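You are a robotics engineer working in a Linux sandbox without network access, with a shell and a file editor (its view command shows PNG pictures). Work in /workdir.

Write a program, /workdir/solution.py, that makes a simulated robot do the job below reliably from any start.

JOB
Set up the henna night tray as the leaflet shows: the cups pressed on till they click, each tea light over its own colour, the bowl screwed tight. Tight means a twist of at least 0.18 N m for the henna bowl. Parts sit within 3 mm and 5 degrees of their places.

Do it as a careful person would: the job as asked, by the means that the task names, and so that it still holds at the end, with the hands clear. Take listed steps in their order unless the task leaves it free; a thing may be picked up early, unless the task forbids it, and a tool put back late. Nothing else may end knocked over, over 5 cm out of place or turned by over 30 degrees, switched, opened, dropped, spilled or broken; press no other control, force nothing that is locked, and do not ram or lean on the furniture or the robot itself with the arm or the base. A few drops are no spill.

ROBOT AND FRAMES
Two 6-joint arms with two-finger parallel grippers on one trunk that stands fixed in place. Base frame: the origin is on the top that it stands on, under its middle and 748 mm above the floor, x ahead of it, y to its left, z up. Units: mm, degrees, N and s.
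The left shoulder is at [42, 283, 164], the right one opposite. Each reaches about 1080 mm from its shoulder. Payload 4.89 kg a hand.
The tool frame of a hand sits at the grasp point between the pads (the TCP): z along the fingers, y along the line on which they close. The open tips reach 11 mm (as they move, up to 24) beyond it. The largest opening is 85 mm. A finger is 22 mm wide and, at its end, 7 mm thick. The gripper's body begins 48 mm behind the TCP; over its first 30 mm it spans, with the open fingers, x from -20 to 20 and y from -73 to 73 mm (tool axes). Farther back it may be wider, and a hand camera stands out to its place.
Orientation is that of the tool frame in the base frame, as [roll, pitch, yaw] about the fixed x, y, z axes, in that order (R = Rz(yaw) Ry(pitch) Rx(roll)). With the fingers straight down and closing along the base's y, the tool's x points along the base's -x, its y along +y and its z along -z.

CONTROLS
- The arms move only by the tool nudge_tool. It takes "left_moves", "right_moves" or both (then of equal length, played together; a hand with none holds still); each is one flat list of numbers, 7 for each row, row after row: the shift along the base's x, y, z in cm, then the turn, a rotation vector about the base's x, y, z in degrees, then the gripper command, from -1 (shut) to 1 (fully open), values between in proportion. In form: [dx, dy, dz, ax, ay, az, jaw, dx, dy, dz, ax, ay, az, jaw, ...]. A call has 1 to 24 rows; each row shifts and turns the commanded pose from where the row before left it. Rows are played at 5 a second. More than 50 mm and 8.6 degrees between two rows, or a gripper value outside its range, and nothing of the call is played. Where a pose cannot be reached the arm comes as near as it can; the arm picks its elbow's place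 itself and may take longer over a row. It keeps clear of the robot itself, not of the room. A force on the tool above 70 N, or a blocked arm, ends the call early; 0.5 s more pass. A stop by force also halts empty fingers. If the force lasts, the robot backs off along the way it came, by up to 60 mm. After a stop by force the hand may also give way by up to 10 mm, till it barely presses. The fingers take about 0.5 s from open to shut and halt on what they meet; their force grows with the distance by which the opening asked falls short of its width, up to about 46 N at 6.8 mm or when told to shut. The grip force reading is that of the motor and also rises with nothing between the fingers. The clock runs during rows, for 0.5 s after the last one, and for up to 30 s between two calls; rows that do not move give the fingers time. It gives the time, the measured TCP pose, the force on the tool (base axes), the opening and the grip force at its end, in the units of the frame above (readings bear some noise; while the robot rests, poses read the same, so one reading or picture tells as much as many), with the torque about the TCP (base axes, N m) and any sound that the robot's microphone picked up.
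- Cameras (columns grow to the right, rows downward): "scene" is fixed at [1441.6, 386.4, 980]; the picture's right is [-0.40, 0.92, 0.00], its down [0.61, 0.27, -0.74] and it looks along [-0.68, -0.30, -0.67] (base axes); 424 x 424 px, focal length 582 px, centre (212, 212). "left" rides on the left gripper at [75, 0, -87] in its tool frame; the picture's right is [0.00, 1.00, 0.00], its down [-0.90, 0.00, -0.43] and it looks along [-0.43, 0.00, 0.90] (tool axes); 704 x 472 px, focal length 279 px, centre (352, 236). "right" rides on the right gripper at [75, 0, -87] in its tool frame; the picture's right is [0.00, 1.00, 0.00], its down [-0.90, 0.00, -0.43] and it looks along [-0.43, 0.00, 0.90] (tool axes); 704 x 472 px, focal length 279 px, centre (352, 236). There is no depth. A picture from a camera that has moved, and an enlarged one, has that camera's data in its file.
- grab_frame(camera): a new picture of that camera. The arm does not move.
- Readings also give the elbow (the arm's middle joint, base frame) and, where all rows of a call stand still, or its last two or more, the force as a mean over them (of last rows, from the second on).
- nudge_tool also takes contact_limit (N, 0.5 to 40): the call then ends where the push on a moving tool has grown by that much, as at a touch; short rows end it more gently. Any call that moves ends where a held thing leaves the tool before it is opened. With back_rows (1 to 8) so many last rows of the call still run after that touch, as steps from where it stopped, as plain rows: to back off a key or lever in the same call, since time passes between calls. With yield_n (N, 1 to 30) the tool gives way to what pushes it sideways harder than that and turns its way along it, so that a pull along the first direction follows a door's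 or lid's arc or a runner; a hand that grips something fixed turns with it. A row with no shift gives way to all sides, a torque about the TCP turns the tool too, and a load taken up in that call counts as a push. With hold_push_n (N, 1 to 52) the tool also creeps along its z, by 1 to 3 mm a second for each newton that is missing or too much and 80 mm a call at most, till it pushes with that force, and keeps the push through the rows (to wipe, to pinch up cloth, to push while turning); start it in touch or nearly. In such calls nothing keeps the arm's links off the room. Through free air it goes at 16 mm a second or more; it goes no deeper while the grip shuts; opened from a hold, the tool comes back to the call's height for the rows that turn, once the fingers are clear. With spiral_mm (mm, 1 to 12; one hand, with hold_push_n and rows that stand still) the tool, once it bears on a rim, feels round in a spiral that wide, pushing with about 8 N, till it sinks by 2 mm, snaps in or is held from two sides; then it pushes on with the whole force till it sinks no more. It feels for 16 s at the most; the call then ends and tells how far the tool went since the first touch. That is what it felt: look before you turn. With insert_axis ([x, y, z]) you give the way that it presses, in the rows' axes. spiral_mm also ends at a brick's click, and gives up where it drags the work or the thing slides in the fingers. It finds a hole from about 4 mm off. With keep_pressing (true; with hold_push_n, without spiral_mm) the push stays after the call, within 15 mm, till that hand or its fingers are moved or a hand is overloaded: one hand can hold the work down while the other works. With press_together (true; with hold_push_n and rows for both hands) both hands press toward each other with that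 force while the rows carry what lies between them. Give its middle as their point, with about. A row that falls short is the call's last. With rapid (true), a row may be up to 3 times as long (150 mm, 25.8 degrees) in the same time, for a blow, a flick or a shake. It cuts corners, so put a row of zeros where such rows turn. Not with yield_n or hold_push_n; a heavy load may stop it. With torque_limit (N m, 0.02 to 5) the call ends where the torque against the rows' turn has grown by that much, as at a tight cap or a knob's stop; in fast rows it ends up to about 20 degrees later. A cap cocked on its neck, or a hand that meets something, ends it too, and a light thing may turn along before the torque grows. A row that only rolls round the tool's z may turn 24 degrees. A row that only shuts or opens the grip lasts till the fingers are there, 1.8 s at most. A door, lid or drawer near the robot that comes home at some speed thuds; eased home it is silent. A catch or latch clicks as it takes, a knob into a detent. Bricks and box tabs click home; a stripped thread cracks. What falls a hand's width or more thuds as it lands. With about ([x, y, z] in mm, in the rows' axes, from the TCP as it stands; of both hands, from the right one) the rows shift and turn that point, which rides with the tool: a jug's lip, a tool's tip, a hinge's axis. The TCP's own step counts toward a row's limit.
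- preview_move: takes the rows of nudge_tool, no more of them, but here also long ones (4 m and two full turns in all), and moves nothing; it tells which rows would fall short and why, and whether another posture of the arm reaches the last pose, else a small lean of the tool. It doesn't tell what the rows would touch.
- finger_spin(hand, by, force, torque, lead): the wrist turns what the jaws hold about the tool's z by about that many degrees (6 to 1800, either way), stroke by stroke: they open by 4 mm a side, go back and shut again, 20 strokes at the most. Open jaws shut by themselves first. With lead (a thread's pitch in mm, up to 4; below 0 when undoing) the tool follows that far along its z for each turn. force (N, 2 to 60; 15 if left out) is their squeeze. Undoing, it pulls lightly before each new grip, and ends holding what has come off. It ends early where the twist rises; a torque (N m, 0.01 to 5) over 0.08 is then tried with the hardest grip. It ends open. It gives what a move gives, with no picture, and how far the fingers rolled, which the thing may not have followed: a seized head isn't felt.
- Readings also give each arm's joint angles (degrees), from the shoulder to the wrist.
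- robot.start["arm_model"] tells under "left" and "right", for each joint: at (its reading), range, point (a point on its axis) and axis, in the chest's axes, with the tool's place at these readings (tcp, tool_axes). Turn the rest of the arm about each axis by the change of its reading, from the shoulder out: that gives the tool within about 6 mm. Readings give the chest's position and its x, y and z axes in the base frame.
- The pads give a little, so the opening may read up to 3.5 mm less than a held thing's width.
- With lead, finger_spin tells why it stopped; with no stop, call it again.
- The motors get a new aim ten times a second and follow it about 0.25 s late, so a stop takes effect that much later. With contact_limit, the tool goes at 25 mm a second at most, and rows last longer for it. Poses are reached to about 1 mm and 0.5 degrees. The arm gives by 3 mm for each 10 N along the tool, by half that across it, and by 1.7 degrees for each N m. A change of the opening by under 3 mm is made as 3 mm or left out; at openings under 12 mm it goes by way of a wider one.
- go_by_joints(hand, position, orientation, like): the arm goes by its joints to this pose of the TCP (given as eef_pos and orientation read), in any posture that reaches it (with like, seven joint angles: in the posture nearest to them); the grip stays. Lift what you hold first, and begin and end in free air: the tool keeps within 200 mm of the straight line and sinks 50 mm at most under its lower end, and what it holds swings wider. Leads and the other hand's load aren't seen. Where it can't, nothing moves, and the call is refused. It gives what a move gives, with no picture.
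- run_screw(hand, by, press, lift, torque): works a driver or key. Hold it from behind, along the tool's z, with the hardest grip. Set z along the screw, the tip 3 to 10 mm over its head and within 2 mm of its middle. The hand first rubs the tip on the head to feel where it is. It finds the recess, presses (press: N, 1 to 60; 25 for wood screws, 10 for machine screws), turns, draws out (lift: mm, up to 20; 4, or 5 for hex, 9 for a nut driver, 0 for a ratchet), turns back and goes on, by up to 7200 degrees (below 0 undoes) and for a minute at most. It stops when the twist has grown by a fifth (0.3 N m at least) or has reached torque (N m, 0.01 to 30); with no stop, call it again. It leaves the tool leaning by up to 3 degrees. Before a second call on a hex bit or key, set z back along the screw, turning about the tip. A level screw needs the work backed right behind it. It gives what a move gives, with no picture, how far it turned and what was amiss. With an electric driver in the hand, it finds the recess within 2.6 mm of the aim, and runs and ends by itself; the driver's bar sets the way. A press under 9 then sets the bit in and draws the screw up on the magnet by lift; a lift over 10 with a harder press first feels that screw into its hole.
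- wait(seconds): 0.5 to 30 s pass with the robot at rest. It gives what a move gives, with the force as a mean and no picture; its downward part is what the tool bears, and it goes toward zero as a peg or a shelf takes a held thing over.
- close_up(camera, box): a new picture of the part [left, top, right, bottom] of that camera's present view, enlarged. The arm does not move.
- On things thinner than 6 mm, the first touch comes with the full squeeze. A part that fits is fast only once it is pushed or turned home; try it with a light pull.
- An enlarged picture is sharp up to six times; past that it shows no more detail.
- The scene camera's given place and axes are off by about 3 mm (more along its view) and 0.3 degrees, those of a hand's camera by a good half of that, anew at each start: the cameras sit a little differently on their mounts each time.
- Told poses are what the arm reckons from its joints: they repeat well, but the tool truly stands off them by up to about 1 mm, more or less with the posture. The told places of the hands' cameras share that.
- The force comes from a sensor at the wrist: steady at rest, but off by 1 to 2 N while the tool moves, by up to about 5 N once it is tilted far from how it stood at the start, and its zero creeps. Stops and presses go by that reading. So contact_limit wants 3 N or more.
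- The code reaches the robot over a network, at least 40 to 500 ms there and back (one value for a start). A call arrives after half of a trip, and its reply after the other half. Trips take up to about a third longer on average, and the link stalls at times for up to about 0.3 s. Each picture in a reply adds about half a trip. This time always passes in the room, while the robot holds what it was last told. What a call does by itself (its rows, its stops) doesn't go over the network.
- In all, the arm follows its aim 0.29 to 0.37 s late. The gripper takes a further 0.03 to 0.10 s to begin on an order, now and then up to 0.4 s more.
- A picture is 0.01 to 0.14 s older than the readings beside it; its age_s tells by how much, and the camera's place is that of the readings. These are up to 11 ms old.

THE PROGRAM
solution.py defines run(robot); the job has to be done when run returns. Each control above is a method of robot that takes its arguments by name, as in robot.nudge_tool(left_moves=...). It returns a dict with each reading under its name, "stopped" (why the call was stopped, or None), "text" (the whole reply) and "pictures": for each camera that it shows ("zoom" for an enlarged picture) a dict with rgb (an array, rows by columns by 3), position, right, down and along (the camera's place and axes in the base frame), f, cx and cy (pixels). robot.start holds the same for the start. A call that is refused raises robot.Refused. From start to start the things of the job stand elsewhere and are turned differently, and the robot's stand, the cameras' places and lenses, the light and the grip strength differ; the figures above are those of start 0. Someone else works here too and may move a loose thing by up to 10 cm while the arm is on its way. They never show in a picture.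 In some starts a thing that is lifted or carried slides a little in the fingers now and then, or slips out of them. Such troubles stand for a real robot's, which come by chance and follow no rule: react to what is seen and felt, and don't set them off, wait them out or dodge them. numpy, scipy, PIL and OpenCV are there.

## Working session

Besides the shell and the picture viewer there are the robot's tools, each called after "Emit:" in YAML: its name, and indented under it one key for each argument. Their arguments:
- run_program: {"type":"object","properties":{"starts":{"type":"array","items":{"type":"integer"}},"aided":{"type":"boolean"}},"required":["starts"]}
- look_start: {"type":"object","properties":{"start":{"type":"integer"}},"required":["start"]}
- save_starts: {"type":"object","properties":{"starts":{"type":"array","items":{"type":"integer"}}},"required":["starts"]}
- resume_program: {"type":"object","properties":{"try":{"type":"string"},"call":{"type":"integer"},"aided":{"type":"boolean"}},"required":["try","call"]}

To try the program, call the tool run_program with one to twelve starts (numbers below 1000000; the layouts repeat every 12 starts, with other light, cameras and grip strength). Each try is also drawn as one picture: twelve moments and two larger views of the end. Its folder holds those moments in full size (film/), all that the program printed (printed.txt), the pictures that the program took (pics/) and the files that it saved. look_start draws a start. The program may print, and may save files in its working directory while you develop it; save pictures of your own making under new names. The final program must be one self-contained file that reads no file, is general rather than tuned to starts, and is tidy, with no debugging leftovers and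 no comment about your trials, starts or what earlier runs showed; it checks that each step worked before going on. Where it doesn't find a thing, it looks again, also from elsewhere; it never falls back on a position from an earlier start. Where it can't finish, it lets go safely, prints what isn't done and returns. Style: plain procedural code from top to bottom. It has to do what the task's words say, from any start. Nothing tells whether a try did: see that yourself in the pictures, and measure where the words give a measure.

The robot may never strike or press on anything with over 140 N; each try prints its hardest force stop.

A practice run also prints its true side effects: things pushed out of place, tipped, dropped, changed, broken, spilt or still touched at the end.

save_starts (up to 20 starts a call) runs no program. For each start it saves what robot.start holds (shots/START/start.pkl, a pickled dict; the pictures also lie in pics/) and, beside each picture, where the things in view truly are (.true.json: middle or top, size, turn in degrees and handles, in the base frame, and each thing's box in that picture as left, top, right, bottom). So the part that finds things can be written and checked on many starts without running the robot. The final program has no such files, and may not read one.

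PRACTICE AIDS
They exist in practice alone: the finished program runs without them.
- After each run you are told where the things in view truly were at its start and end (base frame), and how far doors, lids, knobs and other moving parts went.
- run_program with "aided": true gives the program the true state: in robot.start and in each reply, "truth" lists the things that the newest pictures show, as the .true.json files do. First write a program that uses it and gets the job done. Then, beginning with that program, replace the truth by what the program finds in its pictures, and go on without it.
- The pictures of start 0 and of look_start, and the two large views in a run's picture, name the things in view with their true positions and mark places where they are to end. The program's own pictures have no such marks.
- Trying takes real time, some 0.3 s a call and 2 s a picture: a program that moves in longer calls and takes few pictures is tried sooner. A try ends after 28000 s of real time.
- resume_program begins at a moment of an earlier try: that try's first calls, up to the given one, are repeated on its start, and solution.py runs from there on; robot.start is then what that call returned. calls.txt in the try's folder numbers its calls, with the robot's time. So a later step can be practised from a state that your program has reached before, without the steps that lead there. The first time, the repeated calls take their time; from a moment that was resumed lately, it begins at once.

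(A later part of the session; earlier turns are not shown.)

```bash
cd /workdir && cat src/60_arm.py src/62_room.py src/64_move.py src/66_look.py
```

```text
# ---------------------------------------------------------------- the arms
# The left arm is the mirror image of the right one, so all is reckoned for the right.

HANDS = ("left", "right")
OTHER = {"left": "right", "right": "left"}
MIRROR = {"left": np.diag([1.0, -1, 1, 1]), "right": np.eye(4)}
SHOULDER = np.array([60.0, -420.0, 164.1])
UPPER_ARM, FOREARM, WRIST_ASIDE, WRIST_AHEAD, HAND_LENGTH = 425.0, 392.0, 134.0, 100.0, 242.0
JOINT_LIMITS = np.array([(-165, 165), (-90, 107), (20, 162), (-60, 268), (15, 165), (-170, 170)])
HAND_CAMERA = shift(75, 0, -87.3) @ turn(y=-25.46) @ turn(z=90)


def joints_for(hand, pose, leeway=0):
    """The six joint angles that give this pose with the elbow up, or None."""
    pose = MIRROR[hand] @ pose @ MIRROR[hand]
    axis = pose[:3, 2]
    wrist = pose[:3, 3] - HAND_LENGTH * axis - SHOULDER
    if np.hypot(*wrist[:2]) < WRIST_ASIDE + 10:
        return None
    pan = bearing(wrist) - np.degrees(np.arcsin(WRIST_ASIDE / np.hypot(*wrist[:2])))
    ahead, aside = turn(z=pan)[:3, :2].T
    link = unit(np.cross(axis, aside))
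    out, up = (wrist - WRIST_AHEAD * link) @ ahead, wrist[2] - WRIST_AHEAD * link[2]
    bend = (out ** 2 + up ** 2 - UPPER_ARM ** 2 - FOREARM ** 2) / (2 * UPPER_ARM * FOREARM)
    if abs(bend) > 1:
        return None
    elbow = np.arccos(bend)
    lift = np.arctan2(out, up) - np.arctan2(FOREARM * np.sin(elbow), UPPER_ARM + FOREARM * bend)
    pitch = lift + elbow + np.arctan2(link[2], link @ ahead)
    roll = np.arctan2(link @ pose[:3, 1], -link @ pose[:3, 0])
    joints = np.r_[pan, np.degrees([lift, elbow, pitch, np.arccos(axis @ aside), roll])]
    low, high = JOINT_LIMITS.T
    return joints if ((joints > low - leeway) & (joints < high + leeway)).all() else None


def link_frames(hand, joints):
    """The frames at the shoulder, the elbow, the wrist and the TCP."""
    pan, lift, bend, pitch, lean, roll = joints
    shoulder = shift(*SHOULDER) @ turn(z=pan) @ turn(y=lift)
    elbow = shoulder @ shift(z=UPPER_ARM) @ turn(y=bend)
    wrist = elbow @ shift(z=FOREARM) @ turn(y=-pitch)
    tool = (wrist @ shift(WRIST_AHEAD, WRIST_ASIDE) @ turn(x=90 - lean) @ turn(y=180)
            @ shift(z=HAND_LENGTH) @ turn(z=roll))
    return [MIRROR[hand] @ frame for frame in (shoulder, elbow, wrist, tool @ MIRROR[hand])]


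def tip_reach(width):
    """How far the finger tips reach beyond the TCP at this opening."""
    return np.sqrt(57 ** 2 - (width / 2 - 6) ** 2) - 33


def pointing_down(position, yaw):
    """The tool pose with the fingers down and the camera toward this bearing."""
    return shift(*position) @ turn(z=yaw) @ turn(x=180)


# ---------------------------------------------------------------- keeping clear
# The robot is taken as balls, rows [centre, radius]. The things are taken as blocks
# (pose, half length, half width, rounding, half height): boxes with round upright edges.

def balls(start, end, radius):
    """A rod made of overlapping balls."""
    count = int(np.linalg.norm(np.subtract(end, start)) / radius * 1.3) + 2
    return np.c_[np.linspace(start, end, count), np.full(count, radius)]


def posed_balls(pose, rods):
    return np.c_[apply(pose, rods[:, :3]), rods[:, 3]]


def gap(some, others):
    return (cdist(some[:, :3], others[:, :3]) - some[:, 3:] - others[:, 3]).min()


def block(low, high, rounding, half_length=0.0, half_width=0.0, pose=np.eye(4)):
    return pose @ shift(z=(low + high) / 2), half_length, half_width, rounding, (high - low) / 2


COLUMN = balls(SHOULDER * (1, 1, 0), SHOULDER, 64)
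LINKS = [np.vstack([balls((0, 0, 0), (0, 156, 0), 61), balls((0, 138, 0), (0, 138, 400), 50),
                    balls((0, 138, 80), (0, 138, 105), 51)]),
         np.vstack([balls((0, 20, 0), (0, 150, 0), 60), balls((0, 7, 0), (0, 7, 392), 42)]),
         np.vstack([balls((0, -15, 0), (0, 134, 0), 42), balls((-15, 134, 0), (100, 134, 0), 42)])]
MAST = np.vstack([balls((0, 0, 0), (0, 0, 30), 56), balls((15, 0, 65), (-85, 0, 65), 38),
                  balls((-20, 0, 90), (-180, 0, 800), 24)])
BLOCKS = {
    "cup": [block(0, 24, 24.5)],
    "light": [block(0, 16, 19)],
    "pillar": [block(0, 62, 17)],
    "carrier": [block(0, 5, 14.5, SOCKET_RING, 0), block(0, 5, 14.5, 0, SOCKET_RING), block(0, 18, 14)],
    "bowl": [block(0, 11, 16), block(11, 40, 28.5)],
    "lid": [block(0, 12, 28.5), block(12, 20, 20), block(20, 38, 8)],
    "cone": [block(0, 120, 12)],
    "tray": [block(-FLOOR, 0, TRAY_RADIUS), block(0, ROD_TOP, 6)]
            + [block(0, 11, 0, 4, 26, turn(z=22.5 * k) @ shift(132)) for k in range(16)]
            + [block(0, 8, 4, pose=peg_place(k)) for k in range(4)]
            + [block(0, 8, 10, pose=turn(z=90 * k) @ shift(SOCKET_RING)) for k in range(4)],
}


@functools.lru_cache(maxsize=None)
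def gripper_balls(width):
    """The hand with its camera, and the fingers, in the tool's frame."""
    half, tip = width / 2, tip_reach(width)
    finger = np.vstack([balls((-7, half + 3.5, tip - 4), (7, half + 3.5, tip - 4), 4),
                        balls((-5, half + 6, tip - 12), (5, half + 6, tip - 12), 6.5),
                        balls((0, half + 9, tip - 22), (0, half + 9, tip - 32), 11),
                        balls((0, half + 13, tip - 46), (0, half + 15, tip - 58), 17)])
    palm = np.vstack([balls((0, 0, -88), (0, 0, -HAND_LENGTH), 40),
                      balls((0, -32 - 0.4 * half, -63), (0, 32 + 0.4 * half, -63), 24),
                      balls((80, 0, -98), (50, 0, -115), 30)])
    return palm, np.vstack([finger, finger * (1, -1, 1, 1)])


def arm_balls(hand, joints, width):
    """The column, upper arm, forearm, wrist, hand and fingers of an arm."""
    frames = link_frames(hand, joints)
    links = [COLUMN, *LINKS, *gripper_balls(round(width))]
    return [posed_balls(*link) for link in zip([MIRROR[hand], *frames, frames[3]], links)]


def packed(blocks):
    return {"frames": np.linalg.inv([piece[0] for piece in blocks])[:, :3],
            "sizes": np.array([piece[1:] for piece in blocks]).T[..., None]}


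def things_on_table(without=None):
    """The arms' plates, the fixtures, the tray and the parts, as blocks."""
    things = [("tray", JOB["tray"])] + [(part["kind"], part["pose"]) for part in JOB["parts"]
                                        if part is not without and part["state"] != "held"]
    return ([block(0, 8, 0, 110, 110, shift(*apply(MIRROR[hand], SHOULDER)[:2], JOB["table"])) for hand in HANDS]
            + [piece for name, piece in JOB["fixtures"].items() if without != "leaflet" or name not in ("sheet", "foot")]
            + [(pose @ piece[0], *piece[1:]) for kind, pose in things for piece in BLOCKS[kind]])


def surroundings(hand, without=None, other_joints=None):
    """All that this arm has to keep clear of, the other arm included."""
    other = OTHER[hand]
    joints = joints_now(other) if other_joints is None else other_joints
    return {**packed([block(-100, JOB["table"], 3000), *things_on_table(without)]),
            "other": np.vstack(arm_balls(other, joints, JOB["jaw"][other]))}


def block_gaps(room, rods):
    """For each block, the gap to the nearest ball."""
    x, y, z = np.abs(room["frames"] @ np.c_[rods[:, :3], np.ones(len(rods))].T).swapaxes(0, 1)
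    half_length, half_width, rounding, half_height = room["sizes"]
    aside = np.hypot(np.maximum(x - half_length, 0), np.maximum(y - half_width, 0)) - rounding
    return (np.hypot(np.maximum(aside, 0), np.maximum(z - half_height, 0)) - rods[:, 3]).min(axis=1)


def block_gap(room, rods):
    return block_gaps(room, rods).min()


def clearance(room, hand, pose, width, load=None):
    """The room to spare with the tool at this pose; below 0 where it may not go."""
    joints = joints_for(hand, pose)
    if joints is None:
        return -100.0
    column, upper, fore, wrist, palm, fingers = arm_balls(hand, joints, width)
    if load is not None:
        fingers = np.vstack([fingers, posed_balls(pose, load)])
    trunk, arm = np.vstack([column, upper]), np.vstack([fore, wrist, palm])
    whole = np.vstack([upper, arm, fingers])
    return min(gap(wrist, trunk) - 38, gap(palm, trunk) - 34, gap(fingers, trunk) - 22,
               gap(palm, fore) - 10, gap(whole, room["other"]) - 30, gap(whole, MAST) - 8,
               block_gap(room, upper), block_gap(room, arm) - 6, block_gap(room, fingers) - 1)


# ---------------------------------------------------------------- moving

class Setback(Exception):
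    """A step went otherwise than planned."""


def command(control, **arguments):
    reply = getattr(JOB["robot"], control)(**arguments)
    if "left_eef_pos" in reply:
        JOB["reading"] = reply
    return reply


def reading(hand, name):
    return np.array(JOB["reading"][f"{hand}_{name}"], float)


def tool_pose(hand):
    pose = shift(*reading(hand, "eef_pos"))
    pose[:3, :3] = Rotation.from_euler("xyz", reading(hand, "orientation"), degrees=True).as_matrix()
    return pose


def joints_now(hand):
    return np.delete(reading(hand, "joint angles"), 2)


def held_by(hand):
    return next((p for p in JOB["parts"] if p["state"] == "held" and p["hand"] == hand), None)


def rows_for(hand, poses):
    jaw = JOB["jaw"][hand] / 42.5 - 1
    steps = [difference(a, b) / (10, 10, 10, 1, 1, 1) for a, b in zip([JOB["aim"][hand], *poses], poses)]
    return {f"{hand}_moves": [float(number) for step in steps for number in (*step, jaw)]}


def play(hand, poses, **options):
    """Leads the tool through the poses, a row each, and keeps track of the commanded pose."""
    for first in range(0, len(poses), 24):
        batch = poses[first:first + 24]
        reply = command("nudge_tool", **rows_for(hand, batch), **options)
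        miss = difference(batch[-1], tool_pose(hand))
        if reply["stopped"] or np.abs(miss).max() > 2.5:
            JOB["aim"][hand] = tool_pose(hand)
        else:
            JOB["aim"][hand] = nudged(batch[-1], 0.3 * miss, batch[-1][:3, 3])
        if reply["stopped"] or np.abs(miss).max() > 8:
            break
    return reply


def glide(hand, goal, step=20.0, **options):
    """Moves the tool in a straight line, by step mm a row at most."""
    start = JOB["aim"][hand]
    way = difference(start, goal)
    count = int(max(np.linalg.norm(way[:3]) / step, np.linalg.norm(way[3:]) / 6)) + 1
    return play(hand, [nudged(start, way * (k + 1) / count, start[:3, 3]) for k in range(count)], **options)


def set_jaw(hand, width):
    JOB["jaw"][hand] = float(np.clip(width, 0, 85))
    return play(hand, [JOB["aim"][hand]])


def leg(hand, start, goal, straight):
    """Closely spaced poses to the goal, led by the joints or with the TCP on a straight line."""
    first, last = joints_for(hand, start, 4), joints_for(hand, goal)
    if first is None or last is None:
        return None
    shares = np.linspace(0, 1, 9)
    for _ in range(2):
        poses = [link_frames(hand, first + share * (last - first))[3] for share in shares]
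        if straight:
            poses = [placed(start[:3, 3] + share * (goal - start)[:3, 3], pose)
                     for share, pose in zip(shares, poses)]
        if len(shares) == 9:
            steps = np.array([difference(a, b) for a, b in zip(poses, poses[1:])]).reshape(-1, 2, 3)
            shares = np.linspace(0, 1, int(8 * (np.linalg.norm(steps, axis=2) / (15, 3.8)).max()) + 2)
    return poses[1:]


def load_balls(kind, grip):
    """A held part in the tool's frame, with some room round it."""
    model = MODELS[kind]
    points = np.vstack([model["edges"][::4, :3], model["flanks"][::4, :3]])
    return np.c_[apply(grip, points), np.full(len(points), 8)]


def lifted(hand, pose, height):
    """The pose at this height, drawn toward the shoulder as far as it takes to stay in reach."""
    inward = unit((apply(MIRROR[hand], SHOULDER) - pose[:3, 3]) * (1, 1, 0))
    poses = [shift(*pull * inward) @ shift(z=height - pose[2, 3]) @ pose for pull in range(0, 120, 8)]
    return next((pose for pose in poses if joints_for(hand, pose) is not None), poses[0])


def find_path(room, hand, start, goal, width, load=None):
    """The legs of a clear way from start to goal, the lowest that is found, or None."""
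    def routes():
        low = np.clip(max(start[2, 3], goal[2, 3]), JOB["table"] + (130 if load is None else 0), 260)
        for height in np.arange(low, 600, 15):
            ends = [lifted(hand, pose, max(height, pose[2, 3])) for pose in (start, goal)]
            yield from ((ends, straight) for straight in (True, False))
        random = np.random.default_rng(0)
        for scope in np.linspace(0.2, 1, 200):
            ends = [shift(*random.normal(0, 15 * scope, 2), random.uniform(0, 200 * scope)) @ pose
                    @ shift(z=-random.uniform(0, 60 * scope)) if pose[2, 3] < 400 else pose for pose in (start, goal)]
            middle = (joints_for(hand, start, 4) + joints_for(hand, goal)) / 2 + random.normal(0, 12 * scope, 6)
            yield [ends[0], shift(z=random.uniform(0, 150 * scope)) @ link_frames(hand, middle)[3], ends[1]], False

    def spare(pose):
        return clearance(room, hand, pose, width, load)

    def is_clear(pose):
        nearness = [room_there - 1 + max(0, np.linalg.norm((pose - end)[:3, 3]) - 60) / 25
                    for end, room_there in at_ends]
        return spare(pose) >= min(6, *nearness)

    at_ends = [(start, max(spare(start), -15)), (goal, spare(goal))]
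    if at_ends[1][1] < -3 or joints_for(hand, start, 4) is None:
        return None
    for corners, straight in routes():
        legs, stops = [], [start, *corners, goal]
        for a, b in zip(stops, stops[1:]):
            if np.abs(difference(a, b)).max() > 0.01:
                legs.append(leg(hand, a, b, straight or a is start or b is goal))
                if legs[-1] is None or not all(map(is_clear, legs[-1])):
                    break
        else:
            return legs
    return None


def travel(hand, goal):
    """Takes the tool, with what it holds, to the goal by a clear way."""
    part = held_by(hand)
    load = load_balls(part["kind"], part["grip"]) if part else None
    width = max(float(reading(hand, "width")), JOB["jaw"][hand])
    legs = find_path(surroundings(hand), hand, JOB["aim"][hand], goal, width, load)
    if legs is None:
        raise Setback(f"no clear way for the {hand} hand")
    poses = [JOB["aim"][hand]]
    for points in legs:
        for pose, following in zip(points, points[1:]):
            step = np.linalg.norm(difference(poses[-1], following).reshape(2, 3), axis=1)
            if step[0] > (32 if part else 48) or step[1] > 8.3:
                poses.append(pose)
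        poses += [points[-1]] * 2
    reply = play(hand, poses[1:] or [goal])
    if reply["stopped"] or np.abs(difference(goal, tool_pose(hand))).max() > 4:
        raise Setback(f"the {hand} hand did not arrive ({reply['stopped']})")


def rest_joints(hand):
    """The arm stretched upward, its shoulder turned from the mats as far as the leaflet allows."""
    room, now = surroundings(hand), joints_now(hand)[0]
    best, home = (-np.inf, now), packed(leaflet_blocks(JOB.get("leaflet home", JOB["leaflet"])).values())
    for step in (-5, 5):
        for pan in np.arange(now, 100 if step > 0 else -145, step):
            upper = arm_balls(hand, (pan, -10, 30, 20, 90, 0), 0)[1]
            if block_gap(room, upper) < 8 and pan != now:
                break
            shoulder = apply(link_frames(hand, (pan, 0, 0, 0, 0, 0))[0], (0, 150, 0))
            away = min([380] + [apart(shoulder, mat[0][:3, 3]) for mat in JOB["mats"]])
            best = max(best, (away + 2 * min(block_gap(room, upper), block_gap(home, upper), 20) - 0.2 * abs(pan - 20), pan))
    return np.array([best[1], -10, 30, 20, 90, 0])


def park(hand):
    rest = link_frames(hand, rest_joints(hand))[3]
    if np.linalg.norm((rest - JOB["aim"][hand])[:3, 3]) > 30:
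        travel(hand, rest)


def raise_hand(hand):
    """Lifts the hand over all on the table by the forearm alone."""
    pan, lift, bend, _, _, roll = joints_now(hand)
    bend = np.clip(60 - lift, 25, bend)
    glide(hand, link_frames(hand, (pan, lift, bend, lift + bend, 90, roll))[3], 40)


# ---------------------------------------------------------------- taking pictures

def finger_boxes(width):
    """The corners of the boxes that the hand's own camera sees of the gripper."""
    inner, tip = width / 2 - 0.5, tip_reach(width) + 0.5
    boxes = [((-12, inner, -50), (12, inner + 9, tip)), ((-10, inner, -50), (10, inner + 19, tip - 6)),
             ((-20, inner, -70), (20, inner + 33, tip - 42)), ((-40, 0, -70), (20, 60, -48))]
    return [np.array(list(itertools.product(*zip(*box)))) * (1, side, 1) for box in boxes for side in (-1, 1)]


def robot_bodies(camera, joints=None):
    """The robot as convex sets of points, for what it hides from this camera."""
    ball = unit(np.array([way for way in itertools.product((-1, 0, 1), repeat=3) if any(way)]))
    rods, bodies = [MAST[4:]], []
    for hand in HANDS:
        own, width = hand == camera, float(reading(hand, "width"))
        angles = joints if own and joints is not None else joints_now(hand)
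        rods += arm_balls(hand, angles, width)[1:4 if own else 6]
        if own:
            bodies += [apply(link_frames(hand, angles)[3], box) for box in finger_boxes(width)]
    return bodies + [row[:3] + row[3] * ball for row in np.vstack(rods)]


def blank_view(camera, eye=None):
    """What the camera's whole picture would cover, now or from another place."""
    lens = JOB["lenses"][camera]
    if eye is None:
        eye = told_place(lens) if camera == "scene" else tool_pose(camera) @ HAND_CAMERA
    return {"eye": eye @ JOB["mount"][camera], "f": lens["f"], "middle": np.array([lens["cx"], lens["cy"]]),
            "clear": np.ones(lens["size"], np.uint8)}


def told_place(picture):
    pose = shift(*picture["position"])
    axes = np.column_stack([picture["right"], picture["down"], picture["along"]])
    pose[:3, :3] = Rotation.from_matrix(axes).as_matrix()
    return pose


def look(camera, middle=None, radius=0.0):
    """A new view from the camera, enlarged to a ball of this radius round the middle."""
    whole = blank_view(camera)
    size, share = np.array(whole["clear"].shape[::-1]), 1.0
    if middle is not None:
        depth = max((middle - whole["eye"][:3, 3]) @ whole["eye"][:3, 2], 1)
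        share = max(2 * radius * whole["f"] / depth / size[1], 1 / 6)
    if share > 0.9:
        picture = command("grab_frame", camera=camera)["pictures"][camera]
    else:
        corner = np.clip(project(whole, middle) - share * size / 2, 0, (1 - share) * size)
        box = [round(number) for number in (*corner, *(corner + share * size))]
        picture = command("close_up", camera=camera, box=box)["pictures"]["zoom"]
    rgb, told = np.ascontiguousarray(picture["rgb"]), told_place(picture)
    view = {"camera": camera, "rgb": rgb, "slopes": slopes(rgb), "told": told,
            "eye": told @ JOB["mount"][camera], "f": picture["f"],
            "middle": np.array([picture["cx"], picture["cy"]]) - 0.5,
            "clear": np.pad(np.ones(np.subtract(rgb.shape[:2], 6), np.uint8), 3)}
    return screened(view, robot_bodies(camera))
```

```bash
cd /workdir && cat src/70_survey.py src/72_search.py
```

```text
# ---------------------------------------------------------------- the tray, the leaflet, the mats

LEVEL = (20, 20, 10, 1e-3, 1e-3, 10)     # the slack of a thing that is known to stand level
ON_TABLE = (8, 8, 1e-3, 1e-3, 1e-3, 3)
FREE = (20, 20, 10, 10, 10, 10)


def spot_tray(view, middle, half):
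    """The tray's rough pose from its colours, and how well they agree (0 to 1)."""
    points, rgb, _ = overhead(view, middle, half, 3)
    span = np.arange(-129, 130, 3)
    x, y = np.meshgrid(span, span)

    def share(colour, where):
        return cv2.filter2D(masks[colour], -1, np.float32(where / where.sum()), borderType=cv2.BORDER_CONSTANT)

    masks = {colour: np.float32(has_colour(rgb, colour)) for colour in ("pink", "green", "yellow")}
    best = (None, -1.0)
    for yaw in bearing(JOB["tray"][:3, 0]) + np.arange(-90, 90, 3):
        reach = [np.hypot(x - peg[0], y - peg[1]) for peg in PEG_RING * np.array([heading(yaw + 45 + 90 * k) for k in range(4)])]
        ring = (np.abs(np.hypot(x, y) - 102) < 24) & (np.min(reach, axis=0) > 36)
        score = (share("pink", np.minimum(reach[0], reach[2]) < 33)
                 + share("green", np.minimum(reach[1], reach[3]) < 33) + share("yellow", ring)) / 3
        if score.max() > best[1]:
            best = shift(*points.reshape(-1, 3)[score.argmax()]) @ turn(z=yaw), score.max()
    return best


def fit_tray(view, rough):
    """The tray's pose and support in a view, from a pose that may be some mm off."""
    eye, best = view["eye"][:3, 3], (rough, 0.0)
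    nearer = unit(eye - rough[:3, 3])
    for rise, yaw, x, y in itertools.product((0, 8, -8), (0, 2.5, -2.5), (0, 4, -4), (0, 4, -4)):
        start = shift(*(rise * nearer + (x, y, 0))) @ rough @ turn(z=yaw)
        best = max(best, fit("tray", start, [view], LEVEL, (5, 4, 3, 3, 2, 1.5, 1, 0.7)), key=lambda r: r[1])
        if best[1] > 0.7:
            break
    return best


def spot_leaflet(views):
    """The leaflet's rough pose: where, facing the tray, paper best fills its outline."""
    inside, outside = (leaflet_edges(inset, 40)[:, :3] for inset in (10, -10))
    papers = [cv2.blur(np.where(view["clear"], np.float32(has_colour(view["rgb"], "paper")) - 0.5, 0), (3, 3))
              for view in views]
    places = np.array(list(itertools.product(range(-250, 251, 10), range(120, 380, 8), [0])))
    foot, best = JOB["tray"] @ shift(z=-FLOOR), (None, -np.inf)
    for yaw in range(0, 360, 3):
        facing = foot @ turn(z=yaw)
        score = sum(sign * sample(paper, project(view, apply(facing, places[:, None] + border))).mean(axis=1)
                    for view, paper in zip(views, papers) for sign, border in ((1, inside), (-1, outside)))
        if score.max() > best[1]:
            best = facing @ shift(*places[score.argmax()]), score.max()
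    return best[0]


def leaflet_blocks(pose):
    sheet = pose @ turn(x=LEAFLET_SLOPE) @ shift(y=LEAFLET_HEIGHT / 2)
    return {"sheet": block(-3, 1, 0, LEAFLET_WIDTH / 2 + 2, LEAFLET_HEIGHT / 2 + 2, sheet),
            "foot": block(0, 2, 0, LEAFLET_WIDTH / 2, LEAFLET_FOOT / 2, pose @ shift(y=LEAFLET_FOOT / 2))}


def set_leaflet(pose):
    JOB["leaflet"] = pose
    JOB["fixtures"].update(leaflet_blocks(pose))


def find_leaflet(views):
    set_leaflet(fit("leaflet", spot_leaflet(views), views, ON_TABLE, (10, 8, 6, 4, 3, 2))[0])


def find_mats(view):
    """The blue mats near the tray, as blocks."""
    middle = apply(JOB["tray"], (0, 0, MAT - FLOOR))
    points, rgb, seen = overhead(view, middle, 560, 2)
    blue = ndimage.binary_opening(has_colour(cv2.blur(rgb, (3, 3)), "blue") & seen, iterations=3)
    labels, count = ndimage.label(ndimage.binary_closing(blue, iterations=3))
    mats = []
    for patch in sorted((labels == k + 1 for k in range(count)), key=np.sum, reverse=True):
        (x, y), sides, yaw = cv2.minAreaRect(np.float32(points[patch][:, :2]))
        if patch.sum() > 3000 and apart((x, y), middle) < 450 and len(mats) < 2:
            mats.append(block(0, MAT, 0, sides[0] / 2 + 5, sides[1] / 2 + 5, shift(x, y, JOB["table"]) @ turn(z=yaw)))
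    JOB["mats"] = mats
    JOB["fixtures"].update(enumerate(mats))


def set_tray(pose):
    """Takes up a new pose of the tray; the parts that are set on it go along."""
    for part in JOB["parts"]:
        if part["state"] == "set":
            part["pose"] = pose @ np.linalg.inv(JOB["tray"]) @ part["pose"]
    JOB["tray"] = pose


def calibrate(camera, sights):
    """Finds how the camera sits on its mount, from pairs of a view and the tray's pose in it.

    The hands' cameras also settle where the tray is; the scene camera has to agree with that.
    """
    tray, marks = JOB["tray"], MODELS["tray"]["edges"][::12, :3]
    slack = (*[1e-2] * 6, 3, 3, 5, 0.3, 0.3, 0.3) if camera == "scene" else (*LEVEL, 2, 2, 2.5, 0.15, 0.15, 0.15)
    seen = [(view["told"], apply(np.linalg.inv(view["eye"]) @ fit("tray", pose, [view], FREE, (1, 0.7, 0.5, 0.5))[0], marks))
            for view, pose in sights]

    def unpack(numbers):
        numbers = numbers * slack
        return nudged(tray, numbers[:6], tray[:3, 3]), shift(*numbers[6:9]) @ turn(*numbers[9:])

    def misses(numbers):
        pose, mount = unpack(numbers)
        return np.r_[np.ravel([apply(told @ mount, local) - apply(pose, marks) for told, local in seen]), 0.4 * numbers]

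    result = least_squares(misses, np.zeros(12))
    if np.sqrt(np.mean(result.fun[:-12] ** 2)) > 1.2:
        raise Setback(f"the {camera} camera's sights of the tray disagree")
    pose, JOB["mount"][camera] = unpack(result.x)
    set_tray(pose)
    JOB["table"] = pose[2, 3] - FLOOR


def calibrate_hand(hand):
    """Looks at the tray with the hand turned and leaning in several ways."""
    park(OTHER[hand])
    sights = []
    for swing, lean in ((-95, 0), (-30, 22), (30, -22), (95, 0)):
        middle = JOB["tray"][:3, 3]
        yaw = bearing(apply(MIRROR[hand], SHOULDER) - middle) + swing
        room = surroundings(hand)
        poses = (shift(*middle) @ turn(*share * lean * JOB["leaflet"][:3, 1]) @ pointing_down((0, 0, height), yaw) @ shift(-25)
                 for share in (1, 0.6, 0) for height in (160, 200, 260))
        pose = next((pose for pose in poses if clearance(room, hand, pose, 85) > 12), None)
        if pose is None:
            continue
        travel(hand, pose)
        view = look(hand)
        tray, borne = fit_tray(view, spot_tray(view, middle, 300)[0])
        if borne > 0.5:
            set_tray(tray)
            sights.append((view, tray))
    if len(sights) < 2:
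        raise Setback(f"the {hand} camera did not get a good sight of the tray")
    calibrate(hand, sights)


def calibrate_scene():
    middle = JOB["tray"][:3, 3]
    view = look("scene", middle, 150)
    tray, borne = fit_tray(view, spot_tray(view, middle, 200)[0])
    if borne < 0.4:
        raise Setback("the scene camera did not get a good sight of the tray")
    calibrate("scene", [(view, tray)])


def get_bearings():
    """Finds the tray, the leaflet and the mats, and calibrates the three cameras."""
    JOB["jaw"] = dict.fromkeys(HANDS, 85.0)
    for hand in HANDS:
        raise_hand(hand)
    views = [look(camera) for camera in ("scene", *HANDS)]
    JOB["tray"], agreement = max((spot_tray(view, np.array([450, 0, 0]), 600) for view in views),
                                 key=lambda result: result[1])
    if agreement < 0.3:
        raise Setback("the tray is not in sight")
    JOB["table"] = JOB["tray"][2, 3] - FLOOR
    find_leaflet(views)
    hands = sorted(HANDS, key=lambda hand: -apart(apply(MIRROR[hand], SHOULDER), JOB["leaflet"][:3, 3]))
    calibrate_hand(hands[0])
    park(hands[0])
    calibrate_scene()
    views[0] = look("scene")
    find_mats(views[0])
    calibrate_hand(hands[1])
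    find_leaflet([{**view, "eye": view["told"] @ JOB["mount"][view["camera"]]} for view in views])
    JOB["leaflet home"] = JOB["leaflet"]


def viewpoints(middle, radius, height):
    """Poses from which a hand's camera overlooks a round patch, with the share that it sees."""
    span = np.linspace(-radius, radius, 9)
    spots = middle + np.array([(x, y, 0) for x in span for y in span if np.hypot(x, y) <= radius])
    for hand in HANDS:
        room = surroundings(hand, other_joints=rest_joints(OTHER[hand]))
        for yaw, aside in itertools.product(range(0, 360, 30), ((0, 0), (0, 90), (0, -90), (-70, 0))):
            pose = pointing_down(middle + height * UP, yaw) @ shift(*aside)
            if clearance(room, hand, pose, 85) > 8:
                view = screened(blank_view(hand, pose @ HAND_CAMERA), robot_bodies(hand, joints_for(hand, pose)))
                yield hand, pose, in_sight(view, spots).mean()


def overlook(middle, radius, height=240):
    """Views of a round patch: two from a hand's camera at different places, and the scene's."""
    options, views, eyes = list(viewpoints(middle, 0.85 * radius, height)), [], []

    def merit(option):
        hand, pose, share = option
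        spread = min([140] + [apart((pose @ HAND_CAMERA)[:3, 3], eye) for eye in eyes])
        effort = np.abs(joints_for(hand, pose) - joints_now(hand)) @ (1, 1, 1, 0, 0, 0.3)
        return share + spread / 300 - effort / 1500

    while options and len(views) < 2:
        hand, pose, _ = options.pop(int(np.argmax([merit(option) for option in options])))
        park(OTHER[hand])
        JOB["jaw"][hand] = 85.0
        travel(hand, pose)
        views.append(look(hand, middle, radius))
        eyes.append(views[-1]["eye"][:3, 3])
    drawings = apply(JOB["leaflet"], leaflet_edges(25)[:, :3])
    return [screened(view, [drawings]) for view in views + [look("scene", middle, radius)]]



# ---------------------------------------------------------------- finding the parts
# A part is a dict of kind, colour, pose and state (loose, held or set); a held one also
# has its hand and its grip, which is its pose in the tool's frame.

# The tilts at which each kind may come to rest, the likeliest first.
RESTING = {"cup": (0, 20, 180, 60, 85, 160), "light": (0, 17, 90), "pillar": (0, 90, 15, 82),
           "carrier": (0, 6, 165), "bowl": (0, 61, 18, 85, 180), "lid": (0, 12, 132), "cone": (0, 85, 90, 78)}
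COLOURS = {"light": ("pink", "green"), "pillar": ("red",), "cone": ("green",)}


def centre_of(kind, pose):
    return apply(pose, (0, 0, MODELS[kind]["height"] / 2))


def shape_of(kind, pose):
    """A standing cone shows only its head; the rest is in the rack or the carrier."""
    return "cone head" if kind == "cone" and tilt_of(pose) < 20 else kind


def missing_kinds():
    return [kind for kind, count in COUNTS.items() if sum(part["kind"] == kind for part in JOB["parts"]) < count]


def forget(part):
    JOB["parts"] = [other for other in JOB["parts"] if other is not part]
    JOB["last seen"] = centre_of(part["kind"], part["pose"])


def is_taken(kind, pose, without=None):
    """Whether a known part is where this one would be."""
    def size(kind):
        return min(MODELS[kind]["radius"], MODELS[kind]["height"] / 2)

    return any(np.linalg.norm(centre_of(kind, pose) - centre_of(part["kind"], part["pose"])) < size(kind) + size(part["kind"])
               or apart(centre_of(kind, pose), centre_of(part["kind"], part["pose"])) < 25 * (part["state"] == "loose")
               for part in JOB["parts"] if part is not without)


def edge_maps(view, middle):
    """For eight directions, how much more of an edge there is near each pixel than farther off."""
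    if "maps" not in view:
        pixel = np.linalg.norm(middle - view["eye"][:3, 3]) / view["f"]
        near = cv2.getStructuringElement(cv2.MORPH_ELLIPSE, (2 * int(1.6 / pixel + 0.7) + 1,) * 2)
        maps = []
        for cos, sin, _ in map(heading, np.arange(0, 180, 22.5)):
            strength = edge_strength(view["slopes"], -sin, cos) ** 2
            edge = cv2.dilate(np.float32(strength / (strength + 80)), near)
            maps.append(np.where(view["clear"], edge - 0.8 * cv2.blur(edge, (int(28 / pixel),) * 2), np.float32(0.2)))
        view["maps"] = np.array(maps)
    return view["maps"]


def resting_pose(kind, tilt):
    """The pose of a part that lies at this tilt on the ground, with its centre over the origin."""
    pose = turn(y=tilt)
    lowest = (np.array(SECTIONS[kind]) @ (pose[2, 0], pose[2, 2])).min()
    return shift(-pose[0, 2] * MODELS[kind]["height"] / 2, 0, -lowest) @ pose


def attitudes(kind, tilt):
    """All the ways in which a part may lie at this tilt, on the table or on a mat."""
    spins = range(0, 90, 5) if kind == "carrier" else [0]
    step = {"carrier": 90, "cone": 5}.get(kind, 15 if 30 < tilt < 150 else 30) if tilt % 180 else 360
    return [shift(z=JOB["table"] + ground) @ turn(z=yaw) @ resting_pose(kind, tilt) @ turn(z=spin)
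            for ground in (0, MAT) for yaw in range(0, 360, step) for spin in spins]


def square_grid(half, step):
    span = np.arange(-half + step / 2, half, step)
    return np.dstack([*np.meshgrid(span, span), np.zeros((len(span),) * 2)]).reshape(-1, 3)


def edge_scores(view, shape, pose, offsets):
    """For each offset of the pose, how much of the outline has an edge of the view near it."""
    edges = outline(shape, pose, view["eye"][:3, 3], 90)
    middle, pixels = edges[:, :3].mean(axis=0), project(view, edges[:, :3])
    ways = np.round(bearing((project(view, edges[:, :3] + edges[:, 3:]) - pixels).T) / 22.5).astype(int)
    moves = project(view, middle + offsets) - project(view, middle) + 0.5
    maps = view["maps"]
    column, row = (np.clip(pixels[:, k] + moves[:, k, None], 0, maps.shape[2 - k] - 1).astype(int) for k in (0, 1))
    return maps[ways % 8, row, column].mean(axis=1)


def likely_poses(kind, poses, views, middle, radius, without=None):
    """The best scores and poses among these poses, each shifted all over a round patch."""
    found, offsets = [], square_grid(45, 2.5)
    for view in views:
        edge_maps(view, middle)
    for tile in middle * (1, 1, 0) + square_grid(45 * np.ceil(radius / 45), 90):
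        for pose in poses if apart(tile, middle) < radius + 30 else ():
            scores = np.mean([edge_scores(view, shape_of(kind, pose), shift(*tile) @ pose, offsets) for view in views], axis=0)
            peaks = (scores == ndimage.maximum_filter(scores.reshape(36, 36), 7).ravel()) & (scores > 0.22)
            found += [(score, shift(*tile + offset) @ pose) for score, offset in zip(scores[peaks], offsets[peaks])]
    best = []
    for score, pose in sorted(found, key=lambda item: -item[0]):
        if len(best) < 12 and not is_taken(kind, pose, without):
            if sum(apart(centre_of(kind, pose), centre_of(kind, other)) < 12 for _, other in best) < 2:
                best.append((score, pose))
    return best


def colour_share(kind, pose, views, colour):
    """How much of the part's body has this colour in the views."""
    ring = {"light": (9, 14), "pillar": (8, 37), "cone": (5, 106)}[kind]
    points = apply(pose, circle_edge(*ring)[:, :3])
    shown = [has_colour(sample(view["rgb"], project(view, points)[None])[0], colour)[in_sight(view, points)]
             for view in views]
    return np.concatenate([*shown, [False]]).mean()


def sight_of(kind, pose, view):
    return in_sight(view, apply(pose, MODELS[shape_of(kind, pose)]["edges"][:, :3])).mean()


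def settle(kind, rough, views):
    """A part's pose from a rough one, and its support, each view being allowed a small error."""
    best, shape = (rough, 0.0), shape_of(kind, rough)
    lean = 0.3 if tilt_of(rough) < 3 and kind != "cone" else 8
    for reaches in ((2, 1.6, 1.3, 1, 0.8), (3.5, 3, 2.5, 2, 1.6, 1.3, 1, 0.8)):
        pose, _ = fit(shape, rough, views, (3, 3, 2, lean, lean, 8), reaches)
        shares = [sight_of(kind, pose, view) for view in views]
        borne = [fit(shape, pose, [view], [0.5] * 6, (1.2, 0.8, 0.6))[1] * max(share, 0.6)
                 for view, share in zip(views, shares)]
        best = max(best, (pose, sum(borne) / max(sum(shares), 0.8)), key=lambda result: result[1])
    return best


def detect(kind, tilt, views, middle, radius):
    """The parts of this kind and about this tilt that the views seem to show, with their merits."""
    found = []
    for score, rough in likely_poses(kind, attitudes(kind, tilt), views, middle, radius):
        pose, borne = settle(kind, rough, views)
        share, colour = max([(colour_share(kind, pose, views, colour), colour) for colour in COLOURS.get(kind, ())]
                            or [(0.8, None)])
        merit = score + borne + 0.5 * (share - 0.8)
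        if sum(sight_of(kind, pose, view) for view in views) < 1.3:
            merit = min(merit, 0.8 + merit / 20)
        if share > 0.4:
            found.append((merit, {"kind": kind, "pose": pose, "colour": colour, "state": "loose"}))
    return found


def take_stock(patches):
    """Brings the list of parts up to date from patches (views, middle, radius).

    Gives the places where a part that is still missing might be, the likeliest first.
    """
    for views, middle, radius in patches:
        for part in JOB["parts"]:
            kind, pose = part["kind"], part["pose"]
            if part["state"] == "loose" and sum(sight_of(kind, pose, view) for view in views) > 1.5:
                if settle(kind, pose, views)[1] < 0.4:
                    forget(part)
    doubtful = []
    for rank in range(max(map(len, RESTING.values()))):
        found = [item for kind in missing_kinds() if rank < len(RESTING[kind])
                 for patch in patches for item in detect(kind, RESTING[kind][rank], *patch)]
        for merit, part in sorted(found + doubtful, key=lambda item: -item[0]):
            if merit > (1.0 if rank == 0 else 0.92) and part["kind"] in missing_kinds() and not is_taken(part["kind"], part["pose"]):
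                JOB["parts"].append(part)
                part["merit"] = merit
        doubtful += found
    return [centre_of(part["kind"], part["pose"]) for merit, part in sorted(doubtful, key=lambda item: -item[0])
            if merit > 0.6 and part["kind"] in missing_kinds() and not is_taken(part["kind"], part["pose"])]


def mark_rack():
    """Takes the rack to run under the standing cones."""
    feet = np.array([apply(part["pose"], (0, 0, 90)) for part in JOB["parts"]
                     if shape_of(part["kind"], part["pose"]) == "cone head" and part["state"] == "loose"])
    if len(feet) == COUNTS["cone"]:
        along = np.linalg.svd(feet - feet.mean(axis=0))[2][0]
        pose = shift(*feet.mean(axis=0)[:2], JOB["table"]) @ turn(z=bearing(along))
        JOB["fixtures"]["rack"] = block(0, MAT + 58, 0, 104, 15, pose)


def seek(kind, hints=()):
    """Looks at one place after another till no part of this kind is missing."""
    tray, visited, hints = JOB["tray"][:3, 3], [], list(hints)
    anchors = [JOB["last seen"]] if "last seen" in JOB else [mat[0][:3, 3] for mat in JOB["mats"]] or [tray]
    places = [anchor + reach * heading(angle) for reach, step in ((0, 360), (210, 60), (390, 30))
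              for anchor in anchors for angle in range(0, 360, step)]
    while kind in missing_kinds() and len(visited) < 24 and (hints or places):
        hinted = bool(hints)
        middle = np.r_[(hints or places).pop(0)[:2], JOB["table"] + 20]
        if apart(middle, tray) < 620 and all(apart(middle, place) > 40 or hinted > close for place, close in visited):
            visited.append((middle, hinted))
            radius = 90 if hinted else 170
            found = take_stock([(overlook(middle, radius, 180), middle, radius)])
            hints += [] if hinted else found[:1]


def survey():
    """Finds all parts, on and round the mats."""
    middles = [mat[0][:3, 3] for mat in JOB["mats"]]
    lowest = min(JOB["aim"].values(), key=lambda pose: pose[2, 3])
    patches = [(overlook(middle, 230), middle, 260) for middle in sorted(middles, key=lambda m: apart(m, lowest[:3, 3]))]
    hints = take_stock(patches)[:3]
    for kind in missing_kinds():
        seek(kind, hints)
    mark_rack()
```

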